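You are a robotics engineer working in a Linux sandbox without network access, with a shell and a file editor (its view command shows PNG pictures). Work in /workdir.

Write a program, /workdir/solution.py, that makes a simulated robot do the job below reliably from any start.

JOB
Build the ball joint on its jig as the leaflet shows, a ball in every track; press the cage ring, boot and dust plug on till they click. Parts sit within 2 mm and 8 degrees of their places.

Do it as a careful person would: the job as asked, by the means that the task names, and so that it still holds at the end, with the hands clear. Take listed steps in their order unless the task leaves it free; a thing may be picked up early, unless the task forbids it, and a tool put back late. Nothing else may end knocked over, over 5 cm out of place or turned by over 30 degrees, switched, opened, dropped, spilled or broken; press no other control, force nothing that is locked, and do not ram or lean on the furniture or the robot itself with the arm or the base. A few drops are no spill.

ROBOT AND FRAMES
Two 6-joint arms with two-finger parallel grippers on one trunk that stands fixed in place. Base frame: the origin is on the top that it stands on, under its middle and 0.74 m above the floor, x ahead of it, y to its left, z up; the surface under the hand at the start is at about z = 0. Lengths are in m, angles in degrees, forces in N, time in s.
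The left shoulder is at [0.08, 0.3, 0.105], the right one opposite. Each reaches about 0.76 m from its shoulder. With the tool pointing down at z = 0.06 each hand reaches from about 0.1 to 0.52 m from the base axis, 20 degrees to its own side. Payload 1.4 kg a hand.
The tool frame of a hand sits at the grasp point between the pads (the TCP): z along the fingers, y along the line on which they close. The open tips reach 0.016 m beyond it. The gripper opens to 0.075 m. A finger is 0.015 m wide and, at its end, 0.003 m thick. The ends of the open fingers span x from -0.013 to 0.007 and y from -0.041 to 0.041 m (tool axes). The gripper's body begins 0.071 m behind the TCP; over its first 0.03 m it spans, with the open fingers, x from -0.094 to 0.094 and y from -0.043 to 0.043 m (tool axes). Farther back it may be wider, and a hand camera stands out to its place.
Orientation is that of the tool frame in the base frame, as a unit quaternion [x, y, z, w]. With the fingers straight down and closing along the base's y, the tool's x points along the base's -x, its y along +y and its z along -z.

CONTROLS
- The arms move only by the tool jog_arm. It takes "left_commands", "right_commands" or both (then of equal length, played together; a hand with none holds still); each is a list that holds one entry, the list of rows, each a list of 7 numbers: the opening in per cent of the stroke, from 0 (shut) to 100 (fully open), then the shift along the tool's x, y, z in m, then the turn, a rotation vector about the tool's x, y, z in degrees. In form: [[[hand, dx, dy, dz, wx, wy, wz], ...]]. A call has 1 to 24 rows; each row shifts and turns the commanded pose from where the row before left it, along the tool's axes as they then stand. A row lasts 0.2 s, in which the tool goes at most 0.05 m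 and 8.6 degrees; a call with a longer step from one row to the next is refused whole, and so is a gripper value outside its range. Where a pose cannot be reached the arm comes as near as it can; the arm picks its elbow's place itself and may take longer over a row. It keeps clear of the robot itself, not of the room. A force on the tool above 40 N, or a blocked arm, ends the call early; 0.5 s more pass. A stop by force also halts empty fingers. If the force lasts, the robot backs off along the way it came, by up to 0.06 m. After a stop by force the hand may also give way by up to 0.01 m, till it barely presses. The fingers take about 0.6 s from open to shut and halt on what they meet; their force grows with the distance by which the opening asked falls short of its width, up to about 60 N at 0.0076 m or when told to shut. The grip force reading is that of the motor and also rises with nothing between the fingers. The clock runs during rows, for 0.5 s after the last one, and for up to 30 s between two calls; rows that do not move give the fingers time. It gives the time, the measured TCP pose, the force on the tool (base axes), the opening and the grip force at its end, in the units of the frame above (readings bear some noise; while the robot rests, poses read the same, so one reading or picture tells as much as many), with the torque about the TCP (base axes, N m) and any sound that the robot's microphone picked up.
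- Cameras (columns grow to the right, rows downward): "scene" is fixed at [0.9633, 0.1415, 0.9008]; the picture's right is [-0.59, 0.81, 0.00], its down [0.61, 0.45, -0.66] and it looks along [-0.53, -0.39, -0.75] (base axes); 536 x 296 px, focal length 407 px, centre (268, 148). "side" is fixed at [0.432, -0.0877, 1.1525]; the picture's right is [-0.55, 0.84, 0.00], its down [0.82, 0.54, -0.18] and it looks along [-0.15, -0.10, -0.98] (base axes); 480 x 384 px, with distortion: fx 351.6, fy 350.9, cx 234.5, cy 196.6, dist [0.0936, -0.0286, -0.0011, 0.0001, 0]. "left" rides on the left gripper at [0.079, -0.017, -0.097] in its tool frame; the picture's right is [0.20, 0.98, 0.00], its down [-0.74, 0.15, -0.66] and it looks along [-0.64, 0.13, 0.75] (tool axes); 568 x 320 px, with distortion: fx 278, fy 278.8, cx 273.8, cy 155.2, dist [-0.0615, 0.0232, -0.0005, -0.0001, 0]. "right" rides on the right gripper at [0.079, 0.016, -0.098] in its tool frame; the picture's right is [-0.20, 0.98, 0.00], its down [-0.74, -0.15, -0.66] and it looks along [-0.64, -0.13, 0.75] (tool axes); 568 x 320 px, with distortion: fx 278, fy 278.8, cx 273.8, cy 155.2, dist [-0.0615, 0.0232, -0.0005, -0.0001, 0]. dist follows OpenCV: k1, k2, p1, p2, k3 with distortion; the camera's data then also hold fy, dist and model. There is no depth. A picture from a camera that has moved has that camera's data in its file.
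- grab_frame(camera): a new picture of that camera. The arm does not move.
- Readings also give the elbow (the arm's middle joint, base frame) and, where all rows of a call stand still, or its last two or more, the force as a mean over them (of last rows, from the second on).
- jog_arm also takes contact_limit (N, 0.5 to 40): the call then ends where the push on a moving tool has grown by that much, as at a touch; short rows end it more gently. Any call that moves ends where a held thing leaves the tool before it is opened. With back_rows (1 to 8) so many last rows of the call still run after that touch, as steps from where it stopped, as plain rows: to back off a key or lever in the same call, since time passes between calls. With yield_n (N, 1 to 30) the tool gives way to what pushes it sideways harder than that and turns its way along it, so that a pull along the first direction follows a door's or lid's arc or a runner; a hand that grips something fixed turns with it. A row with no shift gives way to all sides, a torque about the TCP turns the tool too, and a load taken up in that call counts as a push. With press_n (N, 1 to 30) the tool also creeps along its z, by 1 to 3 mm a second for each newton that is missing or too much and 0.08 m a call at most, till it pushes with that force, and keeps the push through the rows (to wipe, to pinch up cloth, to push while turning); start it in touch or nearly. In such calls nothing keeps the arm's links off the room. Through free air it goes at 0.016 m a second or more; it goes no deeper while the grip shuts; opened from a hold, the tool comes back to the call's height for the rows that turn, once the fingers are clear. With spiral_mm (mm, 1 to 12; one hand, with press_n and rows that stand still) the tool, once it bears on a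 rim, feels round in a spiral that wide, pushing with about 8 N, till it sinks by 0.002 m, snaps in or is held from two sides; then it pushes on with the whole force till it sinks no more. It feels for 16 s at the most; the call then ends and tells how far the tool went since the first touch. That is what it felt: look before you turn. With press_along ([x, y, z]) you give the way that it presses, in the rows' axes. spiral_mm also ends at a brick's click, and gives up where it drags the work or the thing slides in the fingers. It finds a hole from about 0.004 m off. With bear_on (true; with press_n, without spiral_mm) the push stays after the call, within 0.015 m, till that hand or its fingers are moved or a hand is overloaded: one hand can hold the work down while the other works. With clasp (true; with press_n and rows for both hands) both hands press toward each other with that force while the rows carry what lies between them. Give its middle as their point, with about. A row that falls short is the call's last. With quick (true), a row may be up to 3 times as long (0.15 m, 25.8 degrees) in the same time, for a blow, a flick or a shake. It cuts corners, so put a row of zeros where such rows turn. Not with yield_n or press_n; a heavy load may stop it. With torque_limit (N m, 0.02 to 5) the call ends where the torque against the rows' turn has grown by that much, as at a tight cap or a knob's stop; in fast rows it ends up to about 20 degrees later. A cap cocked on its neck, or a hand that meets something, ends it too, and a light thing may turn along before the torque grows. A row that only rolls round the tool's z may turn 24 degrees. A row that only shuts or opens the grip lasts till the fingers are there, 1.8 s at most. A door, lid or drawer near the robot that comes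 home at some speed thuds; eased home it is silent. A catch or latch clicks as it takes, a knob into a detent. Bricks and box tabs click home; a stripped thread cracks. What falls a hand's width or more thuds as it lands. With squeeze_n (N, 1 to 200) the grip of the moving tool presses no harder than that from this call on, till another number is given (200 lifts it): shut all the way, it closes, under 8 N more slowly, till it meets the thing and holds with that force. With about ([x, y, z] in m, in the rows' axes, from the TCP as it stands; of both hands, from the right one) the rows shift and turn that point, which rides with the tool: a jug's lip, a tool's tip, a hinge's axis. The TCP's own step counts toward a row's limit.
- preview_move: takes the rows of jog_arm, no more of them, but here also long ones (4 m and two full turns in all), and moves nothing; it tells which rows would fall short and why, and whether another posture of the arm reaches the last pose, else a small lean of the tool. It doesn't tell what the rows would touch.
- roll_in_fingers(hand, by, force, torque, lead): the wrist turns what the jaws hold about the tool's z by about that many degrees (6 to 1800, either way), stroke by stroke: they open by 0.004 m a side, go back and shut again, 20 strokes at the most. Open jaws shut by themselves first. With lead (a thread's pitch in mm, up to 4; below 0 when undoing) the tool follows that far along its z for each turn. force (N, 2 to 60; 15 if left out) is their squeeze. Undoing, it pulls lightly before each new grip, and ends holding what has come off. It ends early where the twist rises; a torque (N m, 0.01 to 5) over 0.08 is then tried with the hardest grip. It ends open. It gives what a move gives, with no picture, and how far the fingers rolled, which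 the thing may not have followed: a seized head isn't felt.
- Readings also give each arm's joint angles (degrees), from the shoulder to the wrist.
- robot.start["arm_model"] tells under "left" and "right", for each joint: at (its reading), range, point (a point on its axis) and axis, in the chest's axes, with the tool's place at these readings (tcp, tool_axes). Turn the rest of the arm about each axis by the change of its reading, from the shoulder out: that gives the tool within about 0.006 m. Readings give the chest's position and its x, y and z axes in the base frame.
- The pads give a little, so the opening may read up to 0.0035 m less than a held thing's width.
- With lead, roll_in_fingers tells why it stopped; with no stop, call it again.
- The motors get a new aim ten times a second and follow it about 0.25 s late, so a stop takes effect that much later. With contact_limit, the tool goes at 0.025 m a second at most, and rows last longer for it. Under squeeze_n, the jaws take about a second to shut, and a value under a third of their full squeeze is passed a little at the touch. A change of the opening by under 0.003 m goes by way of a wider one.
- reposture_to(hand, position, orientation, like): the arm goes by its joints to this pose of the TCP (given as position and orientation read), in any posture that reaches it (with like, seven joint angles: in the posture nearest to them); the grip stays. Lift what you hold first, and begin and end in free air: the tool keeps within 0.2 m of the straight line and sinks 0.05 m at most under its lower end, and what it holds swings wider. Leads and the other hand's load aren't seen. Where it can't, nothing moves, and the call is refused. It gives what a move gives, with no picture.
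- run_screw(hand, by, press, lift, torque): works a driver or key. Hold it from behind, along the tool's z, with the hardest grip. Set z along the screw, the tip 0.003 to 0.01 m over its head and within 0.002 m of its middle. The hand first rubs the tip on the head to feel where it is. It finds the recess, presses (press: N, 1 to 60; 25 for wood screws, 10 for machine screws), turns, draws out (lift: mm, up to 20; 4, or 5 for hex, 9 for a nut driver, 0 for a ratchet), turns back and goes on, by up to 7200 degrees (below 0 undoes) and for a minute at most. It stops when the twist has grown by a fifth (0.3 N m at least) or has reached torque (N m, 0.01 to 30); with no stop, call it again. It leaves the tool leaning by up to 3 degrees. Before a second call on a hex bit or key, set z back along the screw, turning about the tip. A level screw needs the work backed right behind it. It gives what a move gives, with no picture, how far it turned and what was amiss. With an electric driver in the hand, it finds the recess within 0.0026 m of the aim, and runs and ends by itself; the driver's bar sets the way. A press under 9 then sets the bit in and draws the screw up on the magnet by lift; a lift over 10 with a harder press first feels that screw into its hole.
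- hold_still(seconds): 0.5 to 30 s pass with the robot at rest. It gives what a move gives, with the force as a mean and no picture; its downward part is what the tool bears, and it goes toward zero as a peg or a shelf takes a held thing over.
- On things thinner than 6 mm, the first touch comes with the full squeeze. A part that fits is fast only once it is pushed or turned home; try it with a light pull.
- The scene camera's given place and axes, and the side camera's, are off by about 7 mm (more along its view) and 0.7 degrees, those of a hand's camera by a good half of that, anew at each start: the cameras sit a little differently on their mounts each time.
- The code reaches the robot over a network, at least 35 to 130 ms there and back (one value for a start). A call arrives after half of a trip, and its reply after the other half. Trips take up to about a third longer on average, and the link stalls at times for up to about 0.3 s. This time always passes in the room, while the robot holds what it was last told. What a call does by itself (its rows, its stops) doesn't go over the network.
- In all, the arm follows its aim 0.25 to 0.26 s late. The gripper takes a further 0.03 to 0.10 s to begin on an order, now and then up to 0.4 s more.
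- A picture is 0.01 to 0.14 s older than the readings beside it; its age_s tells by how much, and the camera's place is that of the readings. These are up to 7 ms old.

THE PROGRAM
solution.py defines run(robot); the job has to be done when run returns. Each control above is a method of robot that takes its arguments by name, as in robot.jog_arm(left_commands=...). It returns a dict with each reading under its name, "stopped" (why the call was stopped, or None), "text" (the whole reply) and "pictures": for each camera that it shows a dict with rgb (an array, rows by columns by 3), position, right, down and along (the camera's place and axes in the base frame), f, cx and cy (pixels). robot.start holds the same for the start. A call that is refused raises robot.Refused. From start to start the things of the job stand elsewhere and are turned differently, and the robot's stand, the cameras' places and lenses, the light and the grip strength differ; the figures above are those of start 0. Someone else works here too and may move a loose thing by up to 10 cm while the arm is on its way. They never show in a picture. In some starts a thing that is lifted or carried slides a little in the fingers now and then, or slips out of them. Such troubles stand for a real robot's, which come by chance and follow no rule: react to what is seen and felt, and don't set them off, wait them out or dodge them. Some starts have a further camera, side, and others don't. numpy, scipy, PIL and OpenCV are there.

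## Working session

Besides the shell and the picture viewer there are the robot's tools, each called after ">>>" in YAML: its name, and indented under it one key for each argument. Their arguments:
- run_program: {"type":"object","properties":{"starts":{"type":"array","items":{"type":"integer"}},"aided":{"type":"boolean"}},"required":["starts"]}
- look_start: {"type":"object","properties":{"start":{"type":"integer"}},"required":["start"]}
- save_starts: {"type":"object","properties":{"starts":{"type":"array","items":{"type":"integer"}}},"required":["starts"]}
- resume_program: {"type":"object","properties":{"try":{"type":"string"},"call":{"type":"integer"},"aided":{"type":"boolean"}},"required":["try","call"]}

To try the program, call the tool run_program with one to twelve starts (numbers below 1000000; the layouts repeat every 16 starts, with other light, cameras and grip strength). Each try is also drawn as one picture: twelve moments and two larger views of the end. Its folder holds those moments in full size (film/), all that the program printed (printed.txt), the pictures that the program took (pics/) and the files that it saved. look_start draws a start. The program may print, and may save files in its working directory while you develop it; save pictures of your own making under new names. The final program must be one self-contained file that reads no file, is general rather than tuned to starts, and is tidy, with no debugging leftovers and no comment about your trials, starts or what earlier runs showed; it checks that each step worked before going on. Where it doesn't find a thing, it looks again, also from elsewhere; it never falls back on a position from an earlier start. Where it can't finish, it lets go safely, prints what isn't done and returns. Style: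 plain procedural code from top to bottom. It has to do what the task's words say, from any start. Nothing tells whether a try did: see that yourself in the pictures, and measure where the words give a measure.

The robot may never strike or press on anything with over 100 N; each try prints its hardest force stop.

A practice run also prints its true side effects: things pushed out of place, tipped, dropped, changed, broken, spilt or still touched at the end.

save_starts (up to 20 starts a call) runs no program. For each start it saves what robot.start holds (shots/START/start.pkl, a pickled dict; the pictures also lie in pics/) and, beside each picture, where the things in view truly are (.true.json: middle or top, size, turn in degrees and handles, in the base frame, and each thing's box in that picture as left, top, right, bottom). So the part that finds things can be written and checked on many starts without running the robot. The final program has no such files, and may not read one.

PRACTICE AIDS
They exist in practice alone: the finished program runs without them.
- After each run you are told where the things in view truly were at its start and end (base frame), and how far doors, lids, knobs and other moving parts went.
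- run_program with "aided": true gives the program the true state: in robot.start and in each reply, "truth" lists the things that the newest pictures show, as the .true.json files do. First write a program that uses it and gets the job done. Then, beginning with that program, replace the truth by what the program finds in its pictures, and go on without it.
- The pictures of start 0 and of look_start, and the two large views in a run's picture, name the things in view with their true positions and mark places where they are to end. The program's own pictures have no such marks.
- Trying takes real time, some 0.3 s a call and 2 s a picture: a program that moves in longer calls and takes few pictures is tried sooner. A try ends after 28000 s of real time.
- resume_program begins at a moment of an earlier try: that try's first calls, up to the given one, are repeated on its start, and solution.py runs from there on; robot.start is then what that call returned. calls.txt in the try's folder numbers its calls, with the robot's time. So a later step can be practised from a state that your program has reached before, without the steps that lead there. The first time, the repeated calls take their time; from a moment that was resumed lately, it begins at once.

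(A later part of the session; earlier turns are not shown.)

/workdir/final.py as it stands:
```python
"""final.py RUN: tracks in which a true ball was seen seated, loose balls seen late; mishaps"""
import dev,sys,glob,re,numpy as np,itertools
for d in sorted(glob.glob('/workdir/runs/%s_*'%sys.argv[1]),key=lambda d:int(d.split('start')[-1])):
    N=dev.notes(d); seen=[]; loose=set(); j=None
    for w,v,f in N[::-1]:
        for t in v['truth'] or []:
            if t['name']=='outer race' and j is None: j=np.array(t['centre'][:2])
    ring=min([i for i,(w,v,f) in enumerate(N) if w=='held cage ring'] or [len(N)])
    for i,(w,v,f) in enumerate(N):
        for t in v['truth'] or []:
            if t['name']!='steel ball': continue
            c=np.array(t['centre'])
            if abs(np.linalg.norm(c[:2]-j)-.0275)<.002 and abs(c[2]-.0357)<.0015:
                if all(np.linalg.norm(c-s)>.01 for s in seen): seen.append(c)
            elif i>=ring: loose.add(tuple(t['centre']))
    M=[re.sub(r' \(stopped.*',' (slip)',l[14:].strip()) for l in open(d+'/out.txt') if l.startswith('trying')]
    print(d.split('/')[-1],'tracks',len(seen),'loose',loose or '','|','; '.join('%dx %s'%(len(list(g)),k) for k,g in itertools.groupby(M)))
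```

>>> run_program:
  starts: [207,208,216,223,232,178,194,182,189,190,188,180]
  aided: true

```text
start 207: the program ran to its end; ended at 635 s after 544 calls; force stops 0; side effects: none; picture: runs/037_start207/film.png
truly, at the start (base frame, m): outer race middle [0.138, -0.089, 0.013], turned 79.0 degrees; ball cage middle [0.34, -0.249, 0.009], turned -149.0 degrees; inner race middle [0.469, 0.022, 0.017], turned 168.0 degrees; steel ball middle [0.649, -0.136, 0.008], turned -124.0 degrees; steel ball middle [0.479, -0.085, 0.008], turned 93.0 degrees; steel ball middle [0.383, -0.047, 0.018], turned -68.0 degrees; steel ball middle [0.665, -0.185, 0.008], turned -160.0 degrees; steel ball middle [0.429, -0.035, 0.008], turned 26.0 degrees; steel ball middle [0.543, 0.058, 0.008], turned -63.0 degrees; cage ring middle [0.132, 0.053, 0.006], turned -158.0 degrees; rubber boot middle [0.345, 0.133, 0.035], turned -161.0 degrees; dust plug middle [0.334, -0.165, 0.015], turned -166.0 degrees; leaflet middle [0.352, 0.347, 0.133], turned -2.0 degrees; ball holder middle [0.565, -0.037, 0.005], turned 0.0 degrees; stepped jaw middle [0.719, -0.033, 0.012], turned 4.0 degrees
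truly, at the end (base frame, m): outer race middle [0.33, -0.017, 0.033], turned 60.0 degrees; ball cage middle [0.33, -0.017, 0.034], turned -121.0 degrees; inner race middle [0.33, -0.017, 0.042], turned 180.0 degrees; steel ball middle [0.317, 0.007, 0.036], turned -10.0 degrees; steel ball middle [0.344, -0.04, 0.036], turned 180.0 degrees; steel ball middle [0.303, -0.017, 0.036], turned -151.0 degrees; steel ball middle [0.357, -0.017, 0.036], turned -156.0 degrees; steel ball middle [0.317, -0.041, 0.036], turned 59.0 degrees; steel ball middle [0.344, 0.007, 0.036], turned 6.0 degrees; cage ring middle [0.33, -0.017, 0.05], turned 160.0 degrees; rubber boot middle [0.33, -0.017, 0.074], turned -155.0 degrees; dust plug middle [0.33, -0.017, 0.113], turned -151.0 degrees; leaflet middle [0.352, 0.347, 0.133], turned -2.0 degrees; roller middle [-0.112, -0.172, 0.016], turned 0.0 degrees
DONE

start 208: the program ran to its end; ended at 626 s after 571 calls; force stops 0; side effects: none; picture: runs/037_start208/film.png
truly, at the start (base frame, m): outer race middle [0.179, -0.026, 0.013], turned -32.0 degrees; ball cage middle [0.103, 0.092, 0.009], turned 113.0 degrees; inner race middle [0.482, -0.084, 0.017], turned 26.0 degrees; steel ball middle [0.535, -0.151, 0.008], turned 123.0 degrees; cage ring middle [0.207, -0.194, 0.006], turned 121.0 degrees; rubber boot middle [0.454, 0.085, 0.035], turned -126.0 degrees; dust plug middle [0.386, -0.139, 0.015], turned -134.0 degrees; ball holder middle [0.565, -0.037, 0.005], turned 0.0 degrees; stepped jaw middle [0.719, 0.083, 0.012], turned 3.0 degrees; stepped jaw middle [0.719, 0.027, 0.012], turned -6.0 degrees; stepped jaw middle [0.719, -0.033, 0.012], turned 4.0 degrees
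truly, at the end (base frame, m): outer race middle [0.33, -0.017, 0.033], turned -60.0 degrees; ball cage middle [0.33, -0.017, 0.034], turned -180.0 degrees; inner race middle [0.33, -0.017, 0.042], turned 61.0 degrees; cage ring middle [0.33, -0.017, 0.05], turned 150.0 degrees; rubber boot middle [0.33, -0.017, 0.074], turned -139.0 degrees; dust plug middle [0.33, -0.017, 0.113], turned -117.0 degrees; roller middle [-0.112, -0.172, 0.016], turned 0.0 degrees
DONE

start 216: the program ran to its end; ended at 619 s after 546 calls; force stops 0; side effects: none; picture: runs/037_start216/film.png
truly, at the start (base frame, m): outer race middle [0.383, -0.222, 0.013], turned 5.0 degrees; ball cage middle [0.339, 0.08, 0.009], turned 68.0 degrees; inner race middle [0.124, 0.037, 0.017], turned -96.0 degrees; steel ball middle [0.192, 0.144, 0.008], turned 162.0 degrees; steel ball middle [0.575, -0.237, 0.008], turned 51.0 degrees; steel ball middle [0.483, -0.097, 0.008], turned -9.0 degrees; steel ball middle [0.472, 0.0, 0.008], turned 78.0 degrees; steel ball middle [0.639, -0.027, 0.008], turned 162.0 degrees; steel ball middle [0.43, 0.007, 0.008], turned 80.0 degrees; cage ring middle [0.197, -0.128, 0.006], turned 165.0 degrees; rubber boot middle [0.548, 0.096, 0.035], turned -135.0 degrees; dust plug middle [0.231, -0.039, 0.015], turned -112.0 degrees; leaflet middle [0.463, 0.321, 0.133], turned -9.0 degrees; ball holder middle [0.565, -0.037, 0.005], turned 0.0 degrees; stepped jaw middle [0.719, 0.083, 0.012], turned 3.0 degrees; stepped jaw middle [0.719, 0.027, 0.012], turned -6.0 degrees
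truly, at the end (base frame, m): outer race middle [0.33, -0.017, 0.033], turned 60.0 degrees; ball cage middle [0.33, -0.017, 0.034], turned 59.0 degrees; inner race middle [0.33, -0.017, 0.042], turned -180.0 degrees; steel ball middle [0.344, -0.041, 0.036], turned -152.0 degrees; steel ball middle [0.316, 0.007, 0.036], turned -33.0 degrees; steel ball middle [0.344, 0.007, 0.035], turned 40.0 degrees; steel ball middle [0.302, -0.017, 0.036], turned 26.0 degrees; steel ball middle [0.358, -0.017, 0.036], turned 129.0 degrees; steel ball middle [0.316, -0.041, 0.036], turned 142.0 degrees; cage ring middle [0.33, -0.017, 0.05], turned 150.0 degrees; rubber boot middle [0.33, -0.017, 0.074], turned -165.0 degrees; dust plug middle [0.33, -0.017, 0.113], turned -82.0 degrees; leaflet middle [0.463, 0.321, 0.133], turned -9.0 degrees; roller middle [-0.112, -0.172, 0.016], turned 0.0 degrees
DONE

start 223: the program ran to its end; ended at 616 s after 518 calls; force stops 0; side effects: none; picture: runs/037_start223/film.png
truly, at the start (base frame, m): outer race middle [0.138, -0.089, 0.013], turned 79.0 degrees; ball cage middle [0.34, -0.249, 0.009], turned -149.0 degrees; inner race middle [0.469, 0.022, 0.017], turned 168.0 degrees; steel ball middle [0.649, -0.136, 0.008], turned -124.0 degrees; steel ball middle [0.479, -0.085, 0.008], turned 93.0 degrees; steel ball middle [0.383, -0.047, 0.018], turned -68.0 degrees; steel ball middle [0.665, -0.185, 0.008], turned -160.0 degrees; steel ball middle [0.429, -0.035, 0.008], turned 26.0 degrees; steel ball middle [0.543, 0.058, 0.008], turned -63.0 degrees; cage ring middle [0.132, 0.053, 0.006], turned -158.0 degrees; rubber boot middle [0.345, 0.133, 0.035], turned -161.0 degrees; dust plug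 middle [0.334, -0.165, 0.015], turned -166.0 degrees; leaflet middle [0.352, 0.347, 0.133], turned -2.0 degrees; ball holder middle [0.565, -0.037, 0.005], turned 0.0 degrees; stepped jaw middle [0.719, -0.033, 0.012], turned 4.0 degrees
truly, at the end (base frame, m): outer race middle [0.33, -0.017, 0.033], turned 60.0 degrees; ball cage middle [0.33, -0.018, 0.034], turned -120.0 degrees; inner race middle [0.33, -0.017, 0.042], turned -180.0 degrees; steel ball middle [0.357, -0.017, 0.036], turned -139.0 degrees; steel ball middle [0.344, -0.041, 0.036], turned -160.0 degrees; steel ball middle [0.302, -0.017, 0.036], turned 30.0 degrees; steel ball middle [0.316, 0.007, 0.036], turned -53.0 degrees; steel ball middle [0.316, -0.041, 0.036], turned 73.0 degrees; steel ball middle [0.343, 0.007, 0.036], turned 5.0 degrees; cage ring middle [0.33, -0.018, 0.05], turned 84.0 degrees; rubber boot middle [0.33, -0.017, 0.074], turned -173.0 degrees; dust plug middle [0.33, -0.017, 0.113], turned -119.0 degrees; leaflet middle [0.352, 0.347, 0.133], turned -2.0 degrees; roller middle [-0.112, -0.172, 0.016], turned 0.0 degrees
DONE

start 232: the program ran to its end; ended at 671 s after 597 calls; force stops 0; side effects: none; picture: runs/037_start232/film.png
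truly, at the start (base frame, m): outer race middle [0.383, -0.222, 0.013], turned 5.0 degrees; ball cage middle [0.339, 0.08, 0.009], turned 68.0 degrees; inner race middle [0.124, 0.037, 0.017], turned -96.0 degrees; steel ball middle [0.192, 0.144, 0.008], turned 162.0 degrees; steel ball middle [0.575, -0.237, 0.008], turned 51.0 degrees; steel ball middle [0.483, -0.097, 0.008], turned -9.0 degrees; steel ball middle [0.472, 0.0, 0.008], turned 78.0 degrees; steel ball middle [0.639, -0.027, 0.008], turned 162.0 degrees; steel ball middle [0.43, 0.007, 0.008], turned 80.0 degrees; cage ring middle [0.197, -0.128, 0.006], turned 165.0 degrees; rubber boot middle [0.548, 0.096, 0.035], turned -135.0 degrees; dust plug middle [0.231, -0.039, 0.015], turned -112.0 degrees; leaflet middle [0.463, 0.321, 0.133], turned -9.0 degrees; ball holder middle [0.565, -0.037, 0.005], turned 0.0 degrees; stepped jaw middle [0.719, 0.083, 0.012], turned 3.0 degrees; stepped jaw middle [0.719, 0.027, 0.012], turned -6.0 degrees
truly, at the end (base frame, m): outer race middle [0.33, -0.017, 0.033], turned 60.0 degrees; ball cage middle [0.33, -0.017, 0.034], turned 60.0 degrees; inner race middle [0.33, -0.017, 0.042], turned -121.0 degrees; steel ball middle [0.317, 0.007, 0.036], turned 164.0 degrees; steel ball middle [0.358, -0.017, 0.036], turned 45.0 degrees; steel ball middle [0.303, -0.017, 0.036], turned -23.0 degrees; steel ball middle [0.344, 0.006, 0.036], turned 125.0 degrees; steel ball middle [0.344, -0.041, 0.036], turned 61.0 degrees; steel ball middle [0.316, -0.041, 0.036], turned 140.0 degrees; cage ring middle [0.33, -0.017, 0.05], turned 151.0 degrees; rubber boot middle [0.33, -0.017, 0.074], turned -159.0 degrees; dust plug middle [0.33, -0.017, 0.113],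 turned -83.0 degrees; leaflet middle [0.463, 0.321, 0.133], turned -9.0 degrees; roller middle [-0.112, -0.172, 0.016], turned 0.0 degrees
DONE

start 178: the program ran to its end; ended at 735 s after 613 calls; force stops 0; side effects: none; picture: runs/037_start178/film.png
truly, at the start (base frame, m): outer race middle [0.179, 0.531, 0.013], turned 73.0 degrees; ball cage middle [0.16, 0.213, 0.009], turned -130.0 degrees; inner race middle [0.411, 0.57, 0.017], turned 141.0 degrees; steel ball middle [0.288, 0.12, 0.008], turned 92.0 degrees; steel ball middle [0.344, 0.342, 0.008], turned 113.0 degrees; steel ball middle [0.425, -0.1, 0.008], turned -112.0 degrees; steel ball middle [0.167, 0.084, 0.008], turned -171.0 degrees; steel ball middle [0.556, 0.029, 0.008], turned 111.0 degrees; cage ring middle [0.369, 0.136, 0.006], turned -82.0 degrees; rubber boot middle [0.393, 0.028, 0.035], turned -180.0 degrees; dust plug middle [0.136, 0.403, 0.015], turned -168.0 degrees; leaflet middle [0.569, 0.285, 0.133], turned -85.0 degrees; stepped jaw middle [0.383, -0.119, 0.012], turned -87.0 degrees; stepped jaw middle [0.327, -0.119, 0.012], turned -96.0 degrees; leaflet middle [0.617, -0.4, 0.133], turned -90.0 degrees; stepped jaw middle [0.267, -0.119, 0.012], turned -86.0 degrees
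truly, at the end (base frame, m): outer race middle [0.283, 0.27, 0.033], turned 30.0 degrees; ball cage middle [0.283, 0.27, 0.034], turned 150.0 degrees; inner race middle [0.283, 0.27, 0.042], turned 90.0 degrees; steel ball middle [0.259, 0.284, 0.036], turned 160.0 degrees; steel ball middle [0.307, 0.284, 0.036], turned -54.0 degrees; steel ball middle [0.259, 0.256, 0.036], turned -34.0 degrees; steel ball middle [0.307, 0.256, 0.036], turned -128.0 degrees; cage ring middle [0.283, 0.27, 0.05], turned -69.0 degrees; rubber boot middle [0.283, 0.27, 0.074], turned -151.0 degrees; dust plug middle [0.282, 0.27, 0.114], turned 101.0 degrees; stepped jaw middle [0.383, -0.119, 0.012], turned -87.0 degrees; stepped jaw middle [0.327, -0.119, 0.012], turned -96.0 degrees; leaflet middle [0.617, -0.4, 0.133], turned -90.0 degrees; stepped jaw middle [0.267, -0.119, 0.012], turned -86.0 degrees; roller middle [0.128, 0.712, 0.016], turned -90.0 degrees; probe cradle middle [0.408, -0.552, 0.018], turned -87.0 degrees
DONE

start 194: the program ran to its end; ended at 916 s after 814 calls; force stops 0; side effects: none; picture: runs/037_start194/film.png
truly, at the start (base frame, m): outer race middle [0.179, 0.531, 0.013], turned 73.0 degrees; ball cage middle [0.16, 0.213, 0.009], turned -130.0 degrees; inner race middle [0.411, 0.57, 0.017], turned 141.0 degrees; steel ball middle [0.288, 0.12, 0.008], turned 92.0 degrees; steel ball middle [0.344, 0.342, 0.008], turned 113.0 degrees; steel ball middle [0.425, -0.1, 0.008], turned -112.0 degrees; steel ball middle [0.167, 0.084, 0.008], turned -171.0 degrees; steel ball middle [0.556, 0.029, 0.008], turned 111.0 degrees; cage ring middle [0.369, 0.136, 0.006], turned -82.0 degrees; rubber boot middle [0.393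, 0.028, 0.035], turned -180.0 degrees; dust plug middle [0.136, 0.403, 0.015], turned -168.0 degrees; leaflet middle [0.569, 0.285, 0.133], turned -85.0 degrees; stepped jaw middle [0.383, -0.119, 0.012], turned -87.0 degrees; stepped jaw middle [0.327, -0.119, 0.012], turned -96.0 degrees; leaflet middle [0.617, -0.4, 0.133], turned -90.0 degrees; stepped jaw middle [0.267, -0.119, 0.012], turned -86.0 degrees
truly, at the end (base frame, m): outer race middle [0.283, 0.27, 0.033], turned 30.0 degrees; ball cage middle [0.283, 0.271, 0.034], turned -151.0 degrees; inner race middle [0.283, 0.27, 0.042], turned 90.0 degrees; steel ball middle [0.283, 0.298, 0.036], turned 27.0 degrees; steel ball middle [0.259, 0.284, 0.036], turned -164.0 degrees; steel ball middle [0.307, 0.257, 0.036], turned -103.0 degrees; steel ball middle [0.283, 0.242, 0.035], turned -14.0 degrees; cage ring middle [0.283, 0.271, 0.05], turned -75.0 degrees; rubber boot middle [0.283, 0.27, 0.074], turned -151.0 degrees; dust plug middle [0.283, 0.27, 0.113], turned 71.0 degrees; setting ring middle [0.266, -0.57, 0.013], turned 180.0 degrees; probe cradle middle [0.353, -0.552, 0.018], turned -95.0 degrees; roller middle [0.128, 0.712, 0.016], turned -90.0 degrees; roller middle [0.128, 0.745, 0.016], turned -90.0 degrees; probe cradle middle [0.408, -0.552, 0.018], turned -87.0 degrees; gauge probe middle [0.293, -0.684, 0.018], turned -90.0 degrees
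DONE

start 182: the program ran to its end; ended at 640 s after 558 calls; force stops 0; side effects: none; picture: runs/037_start182/film.png
truly, at the start (base frame, m): outer race middle [0.22, 0.473, 0.013], turned 157.0 degrees; ball cage middle [0.429, 0.049, 0.009], turned 180.0 degrees; inner race middle [0.176, 0.129, 0.017], turned -66.0 degrees; steel ball middle [0.306, 0.12, 0.018], turned 99.0 degrees; steel ball middle [0.231, 0.188, 0.018], turned 39.0 degrees; steel ball middle [0.411, -0.165, 0.008], turned -121.0 degrees; steel ball middle [0.118, 0.128, 0.008], turned 133.0 degrees; steel ball middle [0.33, 0.2, 0.018], turned -14.0 degrees; steel ball middle [0.382, 0.108, 0.008], turned -16.0 degrees; cage ring middle [0.406, 0.164, 0.006], turned -88.0 degrees; rubber boot middle [0.323, 0.036, 0.035], turned 180.0 degrees; dust plug middle [0.316, 0.402, 0.015], turned -179.0 degrees; stepped jaw middle [0.383, -0.219, 0.012], turned -87.0 degrees; stepped jaw middle [0.327, -0.219, 0.012], turned -96.0 degrees; stepped jaw middle [0.267, -0.219, 0.012], turned -86.0 degrees; leaflet middle [0.59, 0.073, 0.133], turned -90.0 degrees
truly, at the end (base frame, m): outer race middle [0.283, 0.17, 0.033], turned 30.0 degrees; ball cage middle [0.283, 0.17, 0.034], turned 149.0 degrees; inner race middle [0.283, 0.17, 0.042], turned -91.0 degrees; steel ball middle [0.283, 0.197, 0.036], turned 39.0 degrees; steel ball middle [0.307, 0.156, 0.036], turned 55.0 degrees; steel ball middle [0.283, 0.142, 0.035], turned -111.0 degrees; steel ball middle [0.259, 0.156, 0.036], turned -145.0 degrees; steel ball middle [0.307, 0.183, 0.036], turned 159.0 degrees; steel ball middle [0.26, 0.184, 0.036], turned -114.0 degrees; cage ring middle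 [0.283, 0.17, 0.05], turned -147.0 degrees; rubber boot middle [0.283, 0.17, 0.074], turned -163.0 degrees; dust plug middle [0.283, 0.17, 0.113], turned 122.0 degrees; roller middle [0.128, 0.612, 0.016], turned -90.0 degrees; roller middle [0.128, 0.645, 0.016], turned -90.0 degrees; thumb nut middle [0.253, 0.645, 0.007], turned -180.0 degrees; roller middle [0.128, 0.678, 0.016], turned -90.0 degrees
DONE

start 189: the program ran to its end; ended at 451 s after 431 calls; force stops 0; side effects: none; picture: runs/037_start189/film.png
truly, at the start (base frame, m): outer race middle [0.348, 0.329, 0.013], turned 178.0 degrees; ball cage middle [0.313, 0.472, 0.009], turned -137.0 degrees; inner race middle [0.252, 0.028, 0.017], turned -123.0 degrees; steel ball middle [0.103, 0.022, 0.008], turned -21.0 degrees; steel ball middle [0.154, -0.018, 0.008], turned -43.0 degrees; steel ball middle [0.07, -0.042, 0.008], turned 152.0 degrees; steel ball middle [0.451, -0.125, 0.008], turned -31.0 degrees; steel ball middle [0.344, -0.002, 0.008], turned -94.0 degrees; steel ball middle [0.335, 0.066, 0.008], turned -74.0 degrees; cage ring middle [0.225, 0.308, 0.006], turned 9.0 degrees; rubber boot middle [0.142, 0.14, 0.035], turned -8.0 degrees; dust plug middle [0.154, 0.354, 0.015], turned -115.0 degrees; stepped jaw middle [0.383, -0.219, 0.012], turned -87.0 degrees; stepped jaw middle [0.327, -0.219, 0.012], turned -96.0 degrees; stepped jaw middle [0.267, -0.219, 0.012], turned -86.0 degrees; leaflet middle [0.585, 0.177, 0.133], turned -80.0 degrees
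truly, at the end (base frame, m): outer race middle [0.283, 0.17, 0.033], turned 150.0 degrees; inner race middle [0.283, 0.17, 0.042], turned -90.0 degrees; steel ball middle [0.307, 0.157, 0.036], turned 63.0 degrees; steel ball middle [0.259, 0.156, 0.036], turned 43.0 degrees; steel ball middle [0.284, 0.142, 0.036], turned 59.0 degrees; steel ball middle [0.306, 0.184, 0.036], turned 107.0 degrees; steel ball middle [0.283, 0.198, 0.036], turned -140.0 degrees; steel ball middle [0.259, 0.183, 0.036], turned -41.0 degrees; cage ring middle [0.283, 0.17, 0.05], turned -35.0 degrees; rubber boot middle [0.283, 0.17, 0.074], turned 7.0 degrees; dust plug middle [0.283, 0.17, 0.113], turned 138.0 degrees; stepped jaw middle [0.383, -0.219, 0.012], turned -87.0 degrees; stepped jaw middle [0.327, -0.219, 0.012], turned -96.0 degrees; stepped jaw middle [0.267, -0.219, 0.012], turned -86.0 degrees; roller middle [0.128, 0.612, 0.016], turned -90.0 degrees; roller middle [0.128, 0.645, 0.016], turned -90.0 degrees
DONE

start 190: the program ran to its end; ended at 602 s after 536 calls; force stops 0; side effects: none; picture: runs/037_start190/film.png
truly, at the start (base frame, m): outer race middle [0.005, -0.149, 0.013], turned 153.0 degrees; ball cage middle [0.104, 0.042, 0.009], turned 85.0 degrees; inner race middle [0.363, -0.116, 0.017], turned -62.0 degrees; steel ball middle [0.262, -0.277, 0.008], turned -79.0 degrees; steel ball middle [0.358, -0.547, 0.008], turned -139.0 degrees; steel ball middle [0.429, -0.347, 0.018], turned 22.0 degrees; steel ball middle [0.191, -0.214, 0.018], turned 13.0 degrees; steel ball middle [0.481, -0.233, 0.008], turned 175.0 degrees; steel ball middle [0.475, -0.286, 0.008], turned -48.0 degrees; cage ring middle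 [0.3, -0.044, 0.006], turned -129.0 degrees; rubber boot middle [0.174, -0.355, 0.035], turned -20.0 degrees; dust plug middle [0.351, -0.215, 0.015], turned 23.0 degrees; ball holder middle [0.373, -0.355, 0.005], turned -45.0 degrees; stepped jaw middle [0.527, -0.418, 0.012], turned -51.0 degrees; stepped jaw middle [0.485, -0.461, 0.012], turned -41.0 degrees; stepped jaw middle [0.567, -0.378, 0.012], turned -42.0 degrees
truly, at the end (base frame, m): outer race middle [0.222, -0.175, 0.033], turned 15.0 degrees; ball cage middle [0.221, -0.174, 0.034], turned 15.0 degrees; inner race middle [0.222, -0.175, 0.042], turned -105.0 degrees; steel ball middle [0.195, -0.181, 0.036], turned -95.0 degrees; steel ball middle [0.248, -0.168, 0.036], turned -79.0 degrees; steel ball middle [0.214, -0.201, 0.036], turned 43.0 degrees; steel ball middle [0.202, -0.155, 0.036], turned 70.0 degrees; steel ball middle [0.241, -0.194, 0.036], turned 74.0 degrees; cage ring middle [0.221, -0.174, 0.05], turned -174.0 degrees; rubber boot middle [0.222, -0.175, 0.074], turned 101.0 degrees; dust plug middle [0.222, -0.174, 0.113], turned 37.0 degrees; ball holder middle [0.375, -0.354, 0.005], turned -45.0 degrees; leaflet middle [-0.179, 0.528, 0.133], turned -45.0 degrees; stepped jaw middle [0.485, -0.461, 0.012], turned -41.0 degrees; stepped jaw middle [0.527, -0.418, 0.012], turned -51.0 degrees; thumb nut middle [-0.136, 0.14, 0.007], turned -135.0 degrees
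DONE

start 188: the program ran to its end; ended at 513 s after 478 calls; force stops 0; side effects: none; picture: runs/037_start188/film.png
truly, at the start (base frame, m): outer race middle [0.128, 0.127, 0.013], turned 28.0 degrees; ball cage middle [0.253, -0.059, 0.009], turned -137.0 degrees; inner race middle [0.256, 0.258, 0.017], turned -108.0 degrees; steel ball middle [0.484, -0.216, 0.008], turned -36.0 degrees; steel ball middle [0.124, -0.053, 0.018], turned -145.0 degrees; steel ball middle [0.319, -0.119, 0.008], turned 149.0 degrees; steel ball middle [0.379, -0.146, 0.008], turned 155.0 degrees; steel ball middle [0.429, -0.079, 0.008], turned -3.0 degrees; steel ball middle [0.434, 0.046, 0.008], turned 67.0 degrees; cage ring middle [0.366, -0.01, 0.006], turned -161.0 degrees; rubber boot middle [0.294, -0.207, 0.035], turned 172.0 degrees; dust plug middle [0.339, 0.171, 0.015], turned -106.0 degrees; stepped jaw middle [0.383, -0.319, 0.012], turned -87.0 degrees; stepped jaw middle [0.327, -0.319, 0.012], turned -96.0 degrees; stepped jaw middle [0.267, -0.319, 0.012], turned -86.0 degrees; leaflet middle [0.567, 0.117, 0.133], turned -88.0 degrees
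truly, at the end (base frame, m): outer race middle [0.283, 0.07, 0.033], turned 30.0 degrees; ball cage middle [0.282, 0.07, 0.034], turned -90.0 degrees; inner race middle [0.283, 0.07, 0.042], turned -150.0 degrees; steel ball middle [0.307, 0.084, 0.036], turned -32.0 degrees; steel ball middle [0.283, 0.043, 0.036], turned -128.0 degrees; steel ball middle [0.283, 0.097, 0.036], turned 105.0 degrees; steel ball middle [0.307, 0.057, 0.036], turned -179.0 degrees; steel ball middle [0.259, 0.056, 0.036], turned 168.0 degrees; steel ball middle [0.26, 0.084, 0.036], turned -174.0 degrees; cage ring middle [0.282, 0.07, 0.05], turned -89.0 degrees; rubber boot middle [0.283, 0.07, 0.074], turned -142.0 degrees; dust plug middle [0.283, 0.07, 0.113], turned -117.0 degrees; thumb nut middle [0.253, 0.545, 0.007], turned -180.0 degrees; stepped jaw middle [0.267, -0.319, 0.012], turned -86.0 degrees; thumb nut middle [0.253, 0.615, 0.007], turned -180.0 degrees; stepped jaw middle [0.327, -0.319, 0.012], turned -96.0 degrees
DONE

start 180: the program ran to its end; ended at 606 s after 542 calls; force stops 0; side effects: none; picture: runs/037_start180/film.png
truly, at the start (base frame, m): outer race middle [0.098, -0.084, 0.013], turned -90.0 degrees; ball cage middle [0.139, 0.101, 0.009], turned 56.0 degrees; inner race middle [0.239, 0.03, 0.017], turned -27.0 degrees; steel ball middle [0.338, -0.2, 0.008], turned -160.0 degrees; steel ball middle [0.261, -0.231, 0.008], turned 9.0 degrees; steel ball middle [0.325, 0.013, 0.008], turned 35.0 degrees; steel ball middle [0.252, -0.145, 0.018], turned -10.0 degrees; steel ball middle [0.329, -0.041, 0.008], turned -176.0 degrees; steel ball middle [0.149, -0.269, 0.008], turned -2.0 degrees; cage ring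 middle [0.127, -0.207, 0.006], turned 52.0 degrees; rubber boot middle [0.457, -0.146, 0.035], turned -43.0 degrees; dust plug middle [-0.012, 0.099, 0.015], turned 140.0 degrees; ball holder middle [0.373, -0.284, 0.005], turned -45.0 degrees; stepped jaw middle [0.485, -0.39, 0.012], turned -41.0 degrees; stepped jaw middle [0.527, -0.347, 0.012], turned -51.0 degrees; stepped jaw middle [0.567, -0.308, 0.012], turned -42.0 degrees
truly, at the end (base frame, m): outer race middle [0.221, -0.104, 0.033], turned -105.0 degrees; ball cage middle [0.221, -0.104, 0.034], turned 75.0 degrees; inner race middle [0.221, -0.104, 0.042], turned -44.0 degrees; steel ball middle [0.202, -0.084, 0.036], turned 143.0 degrees; steel ball middle [0.195, -0.111, 0.036], turned 14.0 degrees; steel ball middle [0.247, -0.096, 0.036], turned -71.0 degrees; steel ball middle [0.241, -0.123, 0.036], turned 8.0 degrees; steel ball middle [0.215, -0.13, 0.036], turned -118.0 degrees; steel ball middle [0.228, -0.077, 0.036], turned 105.0 degrees; cage ring middle [0.221, -0.104, 0.05], turned 152.0 degrees; rubber boot middle [0.221, -0.104, 0.074], turned -12.0 degrees; dust plug middle [0.221, -0.104, 0.113], turned 152.0 degrees; ball holder middle [0.373, -0.284, 0.005], turned -45.0 degrees; stepped jaw middle [0.485, -0.39, 0.012], turned -41.0 degrees; stepped jaw middle [0.527, -0.347, 0.012], turned -51.0 degrees; leaflet middle [0.521, 0.055, 0.133], turned -45.0 degrees
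DONE
```

```bash
cd /workdir; python3 final.py 037 | cut -c1-330; python3 t_inhand.py 037
```

```text
037_start178 tracks 6 loose  | 1x the ball is not where it was seen; 1x the fingers missed the ball; 1x the boot did not click
037_start180 tracks 6 loose  | 6x there is no clear way for the dust plug
037_start182 tracks 6 loose  | 
037_start188 tracks 6 loose  | 
037_start189 tracks 6 loose  | 
037_start190 tracks 6 loose  | 1x the right arm was stopped (slip)
037_start194 tracks 6 loose  | 1x the fingers missed the ball; 1x the ball is not where it was seen; 1x the ball cage is not where it was seen; 1x the left arm fell short; 2x the ball cage cannot be made out in the fingers; 1x the right hand has come down on something; 1x the fingers did not get down round the ball; 1x the left 
037_start207 tracks 6 loose  | 1x the left arm was stopped (slip)
037_start208 tracks 6 loose  | 
037_start216 tracks 6 loose  | 
037_start223 tracks 6 loose  | 2x the right arm fell short
037_start232 tracks 6 loose  | 1x the boot is not where it was seen; 1x the left arm was stopped (slip); 1x the boot did not click
-40 -3 7 true [-3.  -0.1 10. ] [0.4 0.4 0.7] max z 10.8 max x -2.3 est [-2.6  0.   9.9] [0.9 0.  0.6] err [ 0.4  0.1 -0.1] [0.6 0.4 0.8]
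-3 8 35 true [-2.9  0.2  9.5] [1.2 0.4 0.6] max z 10.9 max x -0.5 est [-3.3 -0.   9.5] [1.  0.  0.4] err [-0.4 -0.2  0. ] [0.6 0.4 0.6]
8 18 13 true [-2.   0.2 10.8] [1.3 0.4 0.7] max z 11.6 max x 0.3 est [-2.5  0.  10.6] [1.  0.  0.5] err [-0.5 -0.2 -0.2] [0.8 0.4 0.7]
18 28 7 true [-0.8 -0.5 11.5] [1.5 1.1 1. ] max z 13.3 max x 1.2 est [ 0.1 -0.  11.1] [1.4 0.  0.7] err [ 0.8  0.5 -0.5] [1.3 1.1 0.4]
28 50 10 true [ 0.4 -0.9 11.6] [0.8 0.7 0.8] max z 13.1 max x 2.8 est [ 0.7  0.  10.7] [1.4 0.  1.4] err [ 0.3  0.9 -0.9] [1.3 0.7 1.4]
037_start178 28 0.54 [ 0.5  0.1 11.5] [-0.7 -0.  11.7] 14.1
037_start189 33 0.58 [-0.2 -0.1 11.7] [-2.1  0.  14.2] 14.1
037_start194 29 0.54 [ 0.5 -0.3 10.8] [-0.3 -0.  10.4] 14.0
037_start207 44 0.63 [ 0.3 -1.5 11.8] [ 1.4 -0.  10.1] 14.1
037_start207 44 0.63 [ 0.1 -1.1 12.1] [1.3 0.  9.5] 14.1
037_start208 38 0.60 [ 0.  -0.9 13.1] [ 0.2  0.  11.7] 13.9
037_start216 43 0.64 [-0.5 -0.2 12.4] [ 0.4  0.  10. ] 13.9
037_start223 44 0.63 [ 0.2 -1.9 11.5] [ 2.6 -0.   9.4] 13.9
037_start223 44 0.63 [ 0.4 -1.9 11.3] [ 2.2  0.  10.5] 13.9
037_start232 44 0.64 [ 2.8 -0.7 10. ] [2.1 0.  9.6] 14.0
```

```bash
cd /workdir; ls; for n in 180 190 207 232 194; do echo == $n; grep -n "SNAP\|trying" runs/037_start$n/out.txt | cut -c1-220; done
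```

```text
__pycache__
balls.py
build.sh
dev.py
dev2.py
ed.py
ex_lib.py
ex_vis.py
final.py
fit_arm.py
fit_fing.py
fit_fing0.py
fit_jig.py
fit_jig2.py
fit_parts.py
kin0.py
lg.py
lint.py
main.py
mkfinal.py
mont.py
montage.py
pics
pitchstat.py
runs
seatstat.py
shots
show.py
showb.py
slips.py
sm.py
solution.py
src
start0
t_ball0.py
t_ball1.py
t_ball2.py
t_ball3.py
t_ball4.py
t_ball5.py
t_ball6.py
t_bare.py
t_blue.py
t_bundle0.py
t_bundle0b.py
t_bundle1.py
t_bundle2.py
t_calib.py
t_chart.py
t_collect.py
t_data.py
t_dbg.py
t_dist.py
t_fall0.py
t_fall1.py
t_fine0.py
t_fine1.py
t_fine2.py
t_fine3.py
t_fine4.py
t_fine5.py
t_fine6.py
t_fine7.py
t_fine8.py
t_fuzz.py
t_fuzz2.py
t_gauge.py
t_gauge2.py
t_grip.py
t_inhand.py
t_label.py
t_lay2.py
t_layout.py
t_leaf.py
t_leaf2.py
t_leaf3.py
t_leaf4.py
t_mem.py
t_parts.py
t_parts2.py
t_perch0.py
t_plan.py
t_pocket0.py
t_pocket1.py
t_pocket2.py
t_pocket3.py
t_probe.py
t_probe2.py
t_rec.py
t_shape.py
t_shape_boot.py
t_shape_inner.py
t_shape_rest.py
t_slide.py
t_stiff.py
t_views.py
tmp
tracks.py
== 180
32:SNAP 72 outer race clock 220
48:SNAP 98 ball cage clock 220
64:SNAP 135 inner race clock 220
80:SNAP 161 ball clock 220
105:SNAP 196 ball clock 220
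130:SNAP 233 ball clock 220
155:SNAP 270 ball clock 220
178:SNAP 304 ball clock 220
201:SNAP 335 ball clock 220
225:SNAP 371 cage ring clock 220
242:SNAP 398 boot clock 220
259:SNAP 431 dust plug clock 220
274:trying again: there is no clear way for the dust plug
275:trying again: there is no clear way for the dust plug
276:trying again: there is no clear way for the dust plug
277:trying again: there is no clear way for the dust plug
278:trying again: there is no clear way for the dust plug
279:trying again: there is no clear way for the dust plug
297:SNAP 540 end clock 220
== 190
41:SNAP 80 outer race clock 229
47:trying again: the right arm was stopped (stopped in row 2 (right hand): the held thing left the tool; the commanded pose is now the measured one)
68:SNAP 137 ball cage clock 229
87:SNAP 168 inner race clock 229
106:SNAP 193 ball clock 229
130:SNAP 228 ball clock 229
154:SNAP 267 ball clock 229
178:SNAP 302 ball clock 229
201:SNAP 334 ball clock 229
224:SNAP 373 ball clock 229
252:SNAP 428 cage ring clock 229
269:SNAP 457 boot clock 229
286:SNAP 486 dust plug clock 229
310:SNAP 533 end clock 229
== 207
27:SNAP 52 outer race clock 222
43:SNAP 83 ball cage clock 222
62:SNAP 115 inner race clock 222
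81:SNAP 147 ball clock 222
104:SNAP 185 ball clock 222
130:SNAP 224 ball clock 222
152:SNAP 258 ball clock 222
182:SNAP 314 ball clock 233
205:SNAP 353 ball clock 233
229:SNAP 399 cage ring clock 233
249:SNAP 440 boot clock 233
255:trying again: the left arm was stopped (stopped in row 1 (left hand): the held thing left the tool; the commanded pose is now the measured one)
280:SNAP 501 dust plug clock 233
301:SNAP 542 end clock 233
== 232
16:SNAP 35 outer race clock 220
54:SNAP 114 ball cage clock 228
73:SNAP 149 inner race clock 228
92:SNAP 179 ball clock 228
115:SNAP 214 ball clock 228
136:SNAP 247 ball clock 228
160:SNAP 286 ball clock 228
185:SNAP 326 ball clock 228
207:SNAP 369 ball clock 228
232:SNAP 417 cage ring clock 228
249:SNAP 446 boot clock 228
252:trying again: the boot is not where it was seen
258:trying again: the left arm was stopped (stopped in row 8 (left hand): the held thing left the tool; the commanded pose is now the measured one)
283:trying again: the boot did not click
307:SNAP 558 dust plug clock 228
328:SNAP 595 end clock 228
== 194
39:trying again: the fingers missed the ball
46:trying again: the ball is not where it was seen
53:SNAP 91 outer race clock 220
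69:SNAP 123 ball cage clock 220
72:trying again: the ball cage is not where it was seen
74:trying again: the left arm fell short
100:trying again: the ball cage cannot be made out in the fingers
120:trying again: the ball cage cannot be made out in the fingers
132:trying again: the right hand has come down on something
163:SNAP 359 inner race clock 231
179:SNAP 385 ball clock 231
206:SNAP 427 ball clock 231
231:SNAP 472 ball clock 231
258:SNAP 512 ball clock 231
280:SNAP 549 ball clock 231
290:trying again: the fingers did not get down round the ball
311:SNAP 606 ball clock 231
323:trying again: the left hand has come down on something
347:SNAP 673 cage ring clock 231
364:SNAP 706 boot clock 231
400:SNAP 771 dust plug clock 231
421:SNAP 812 end clock 231
```

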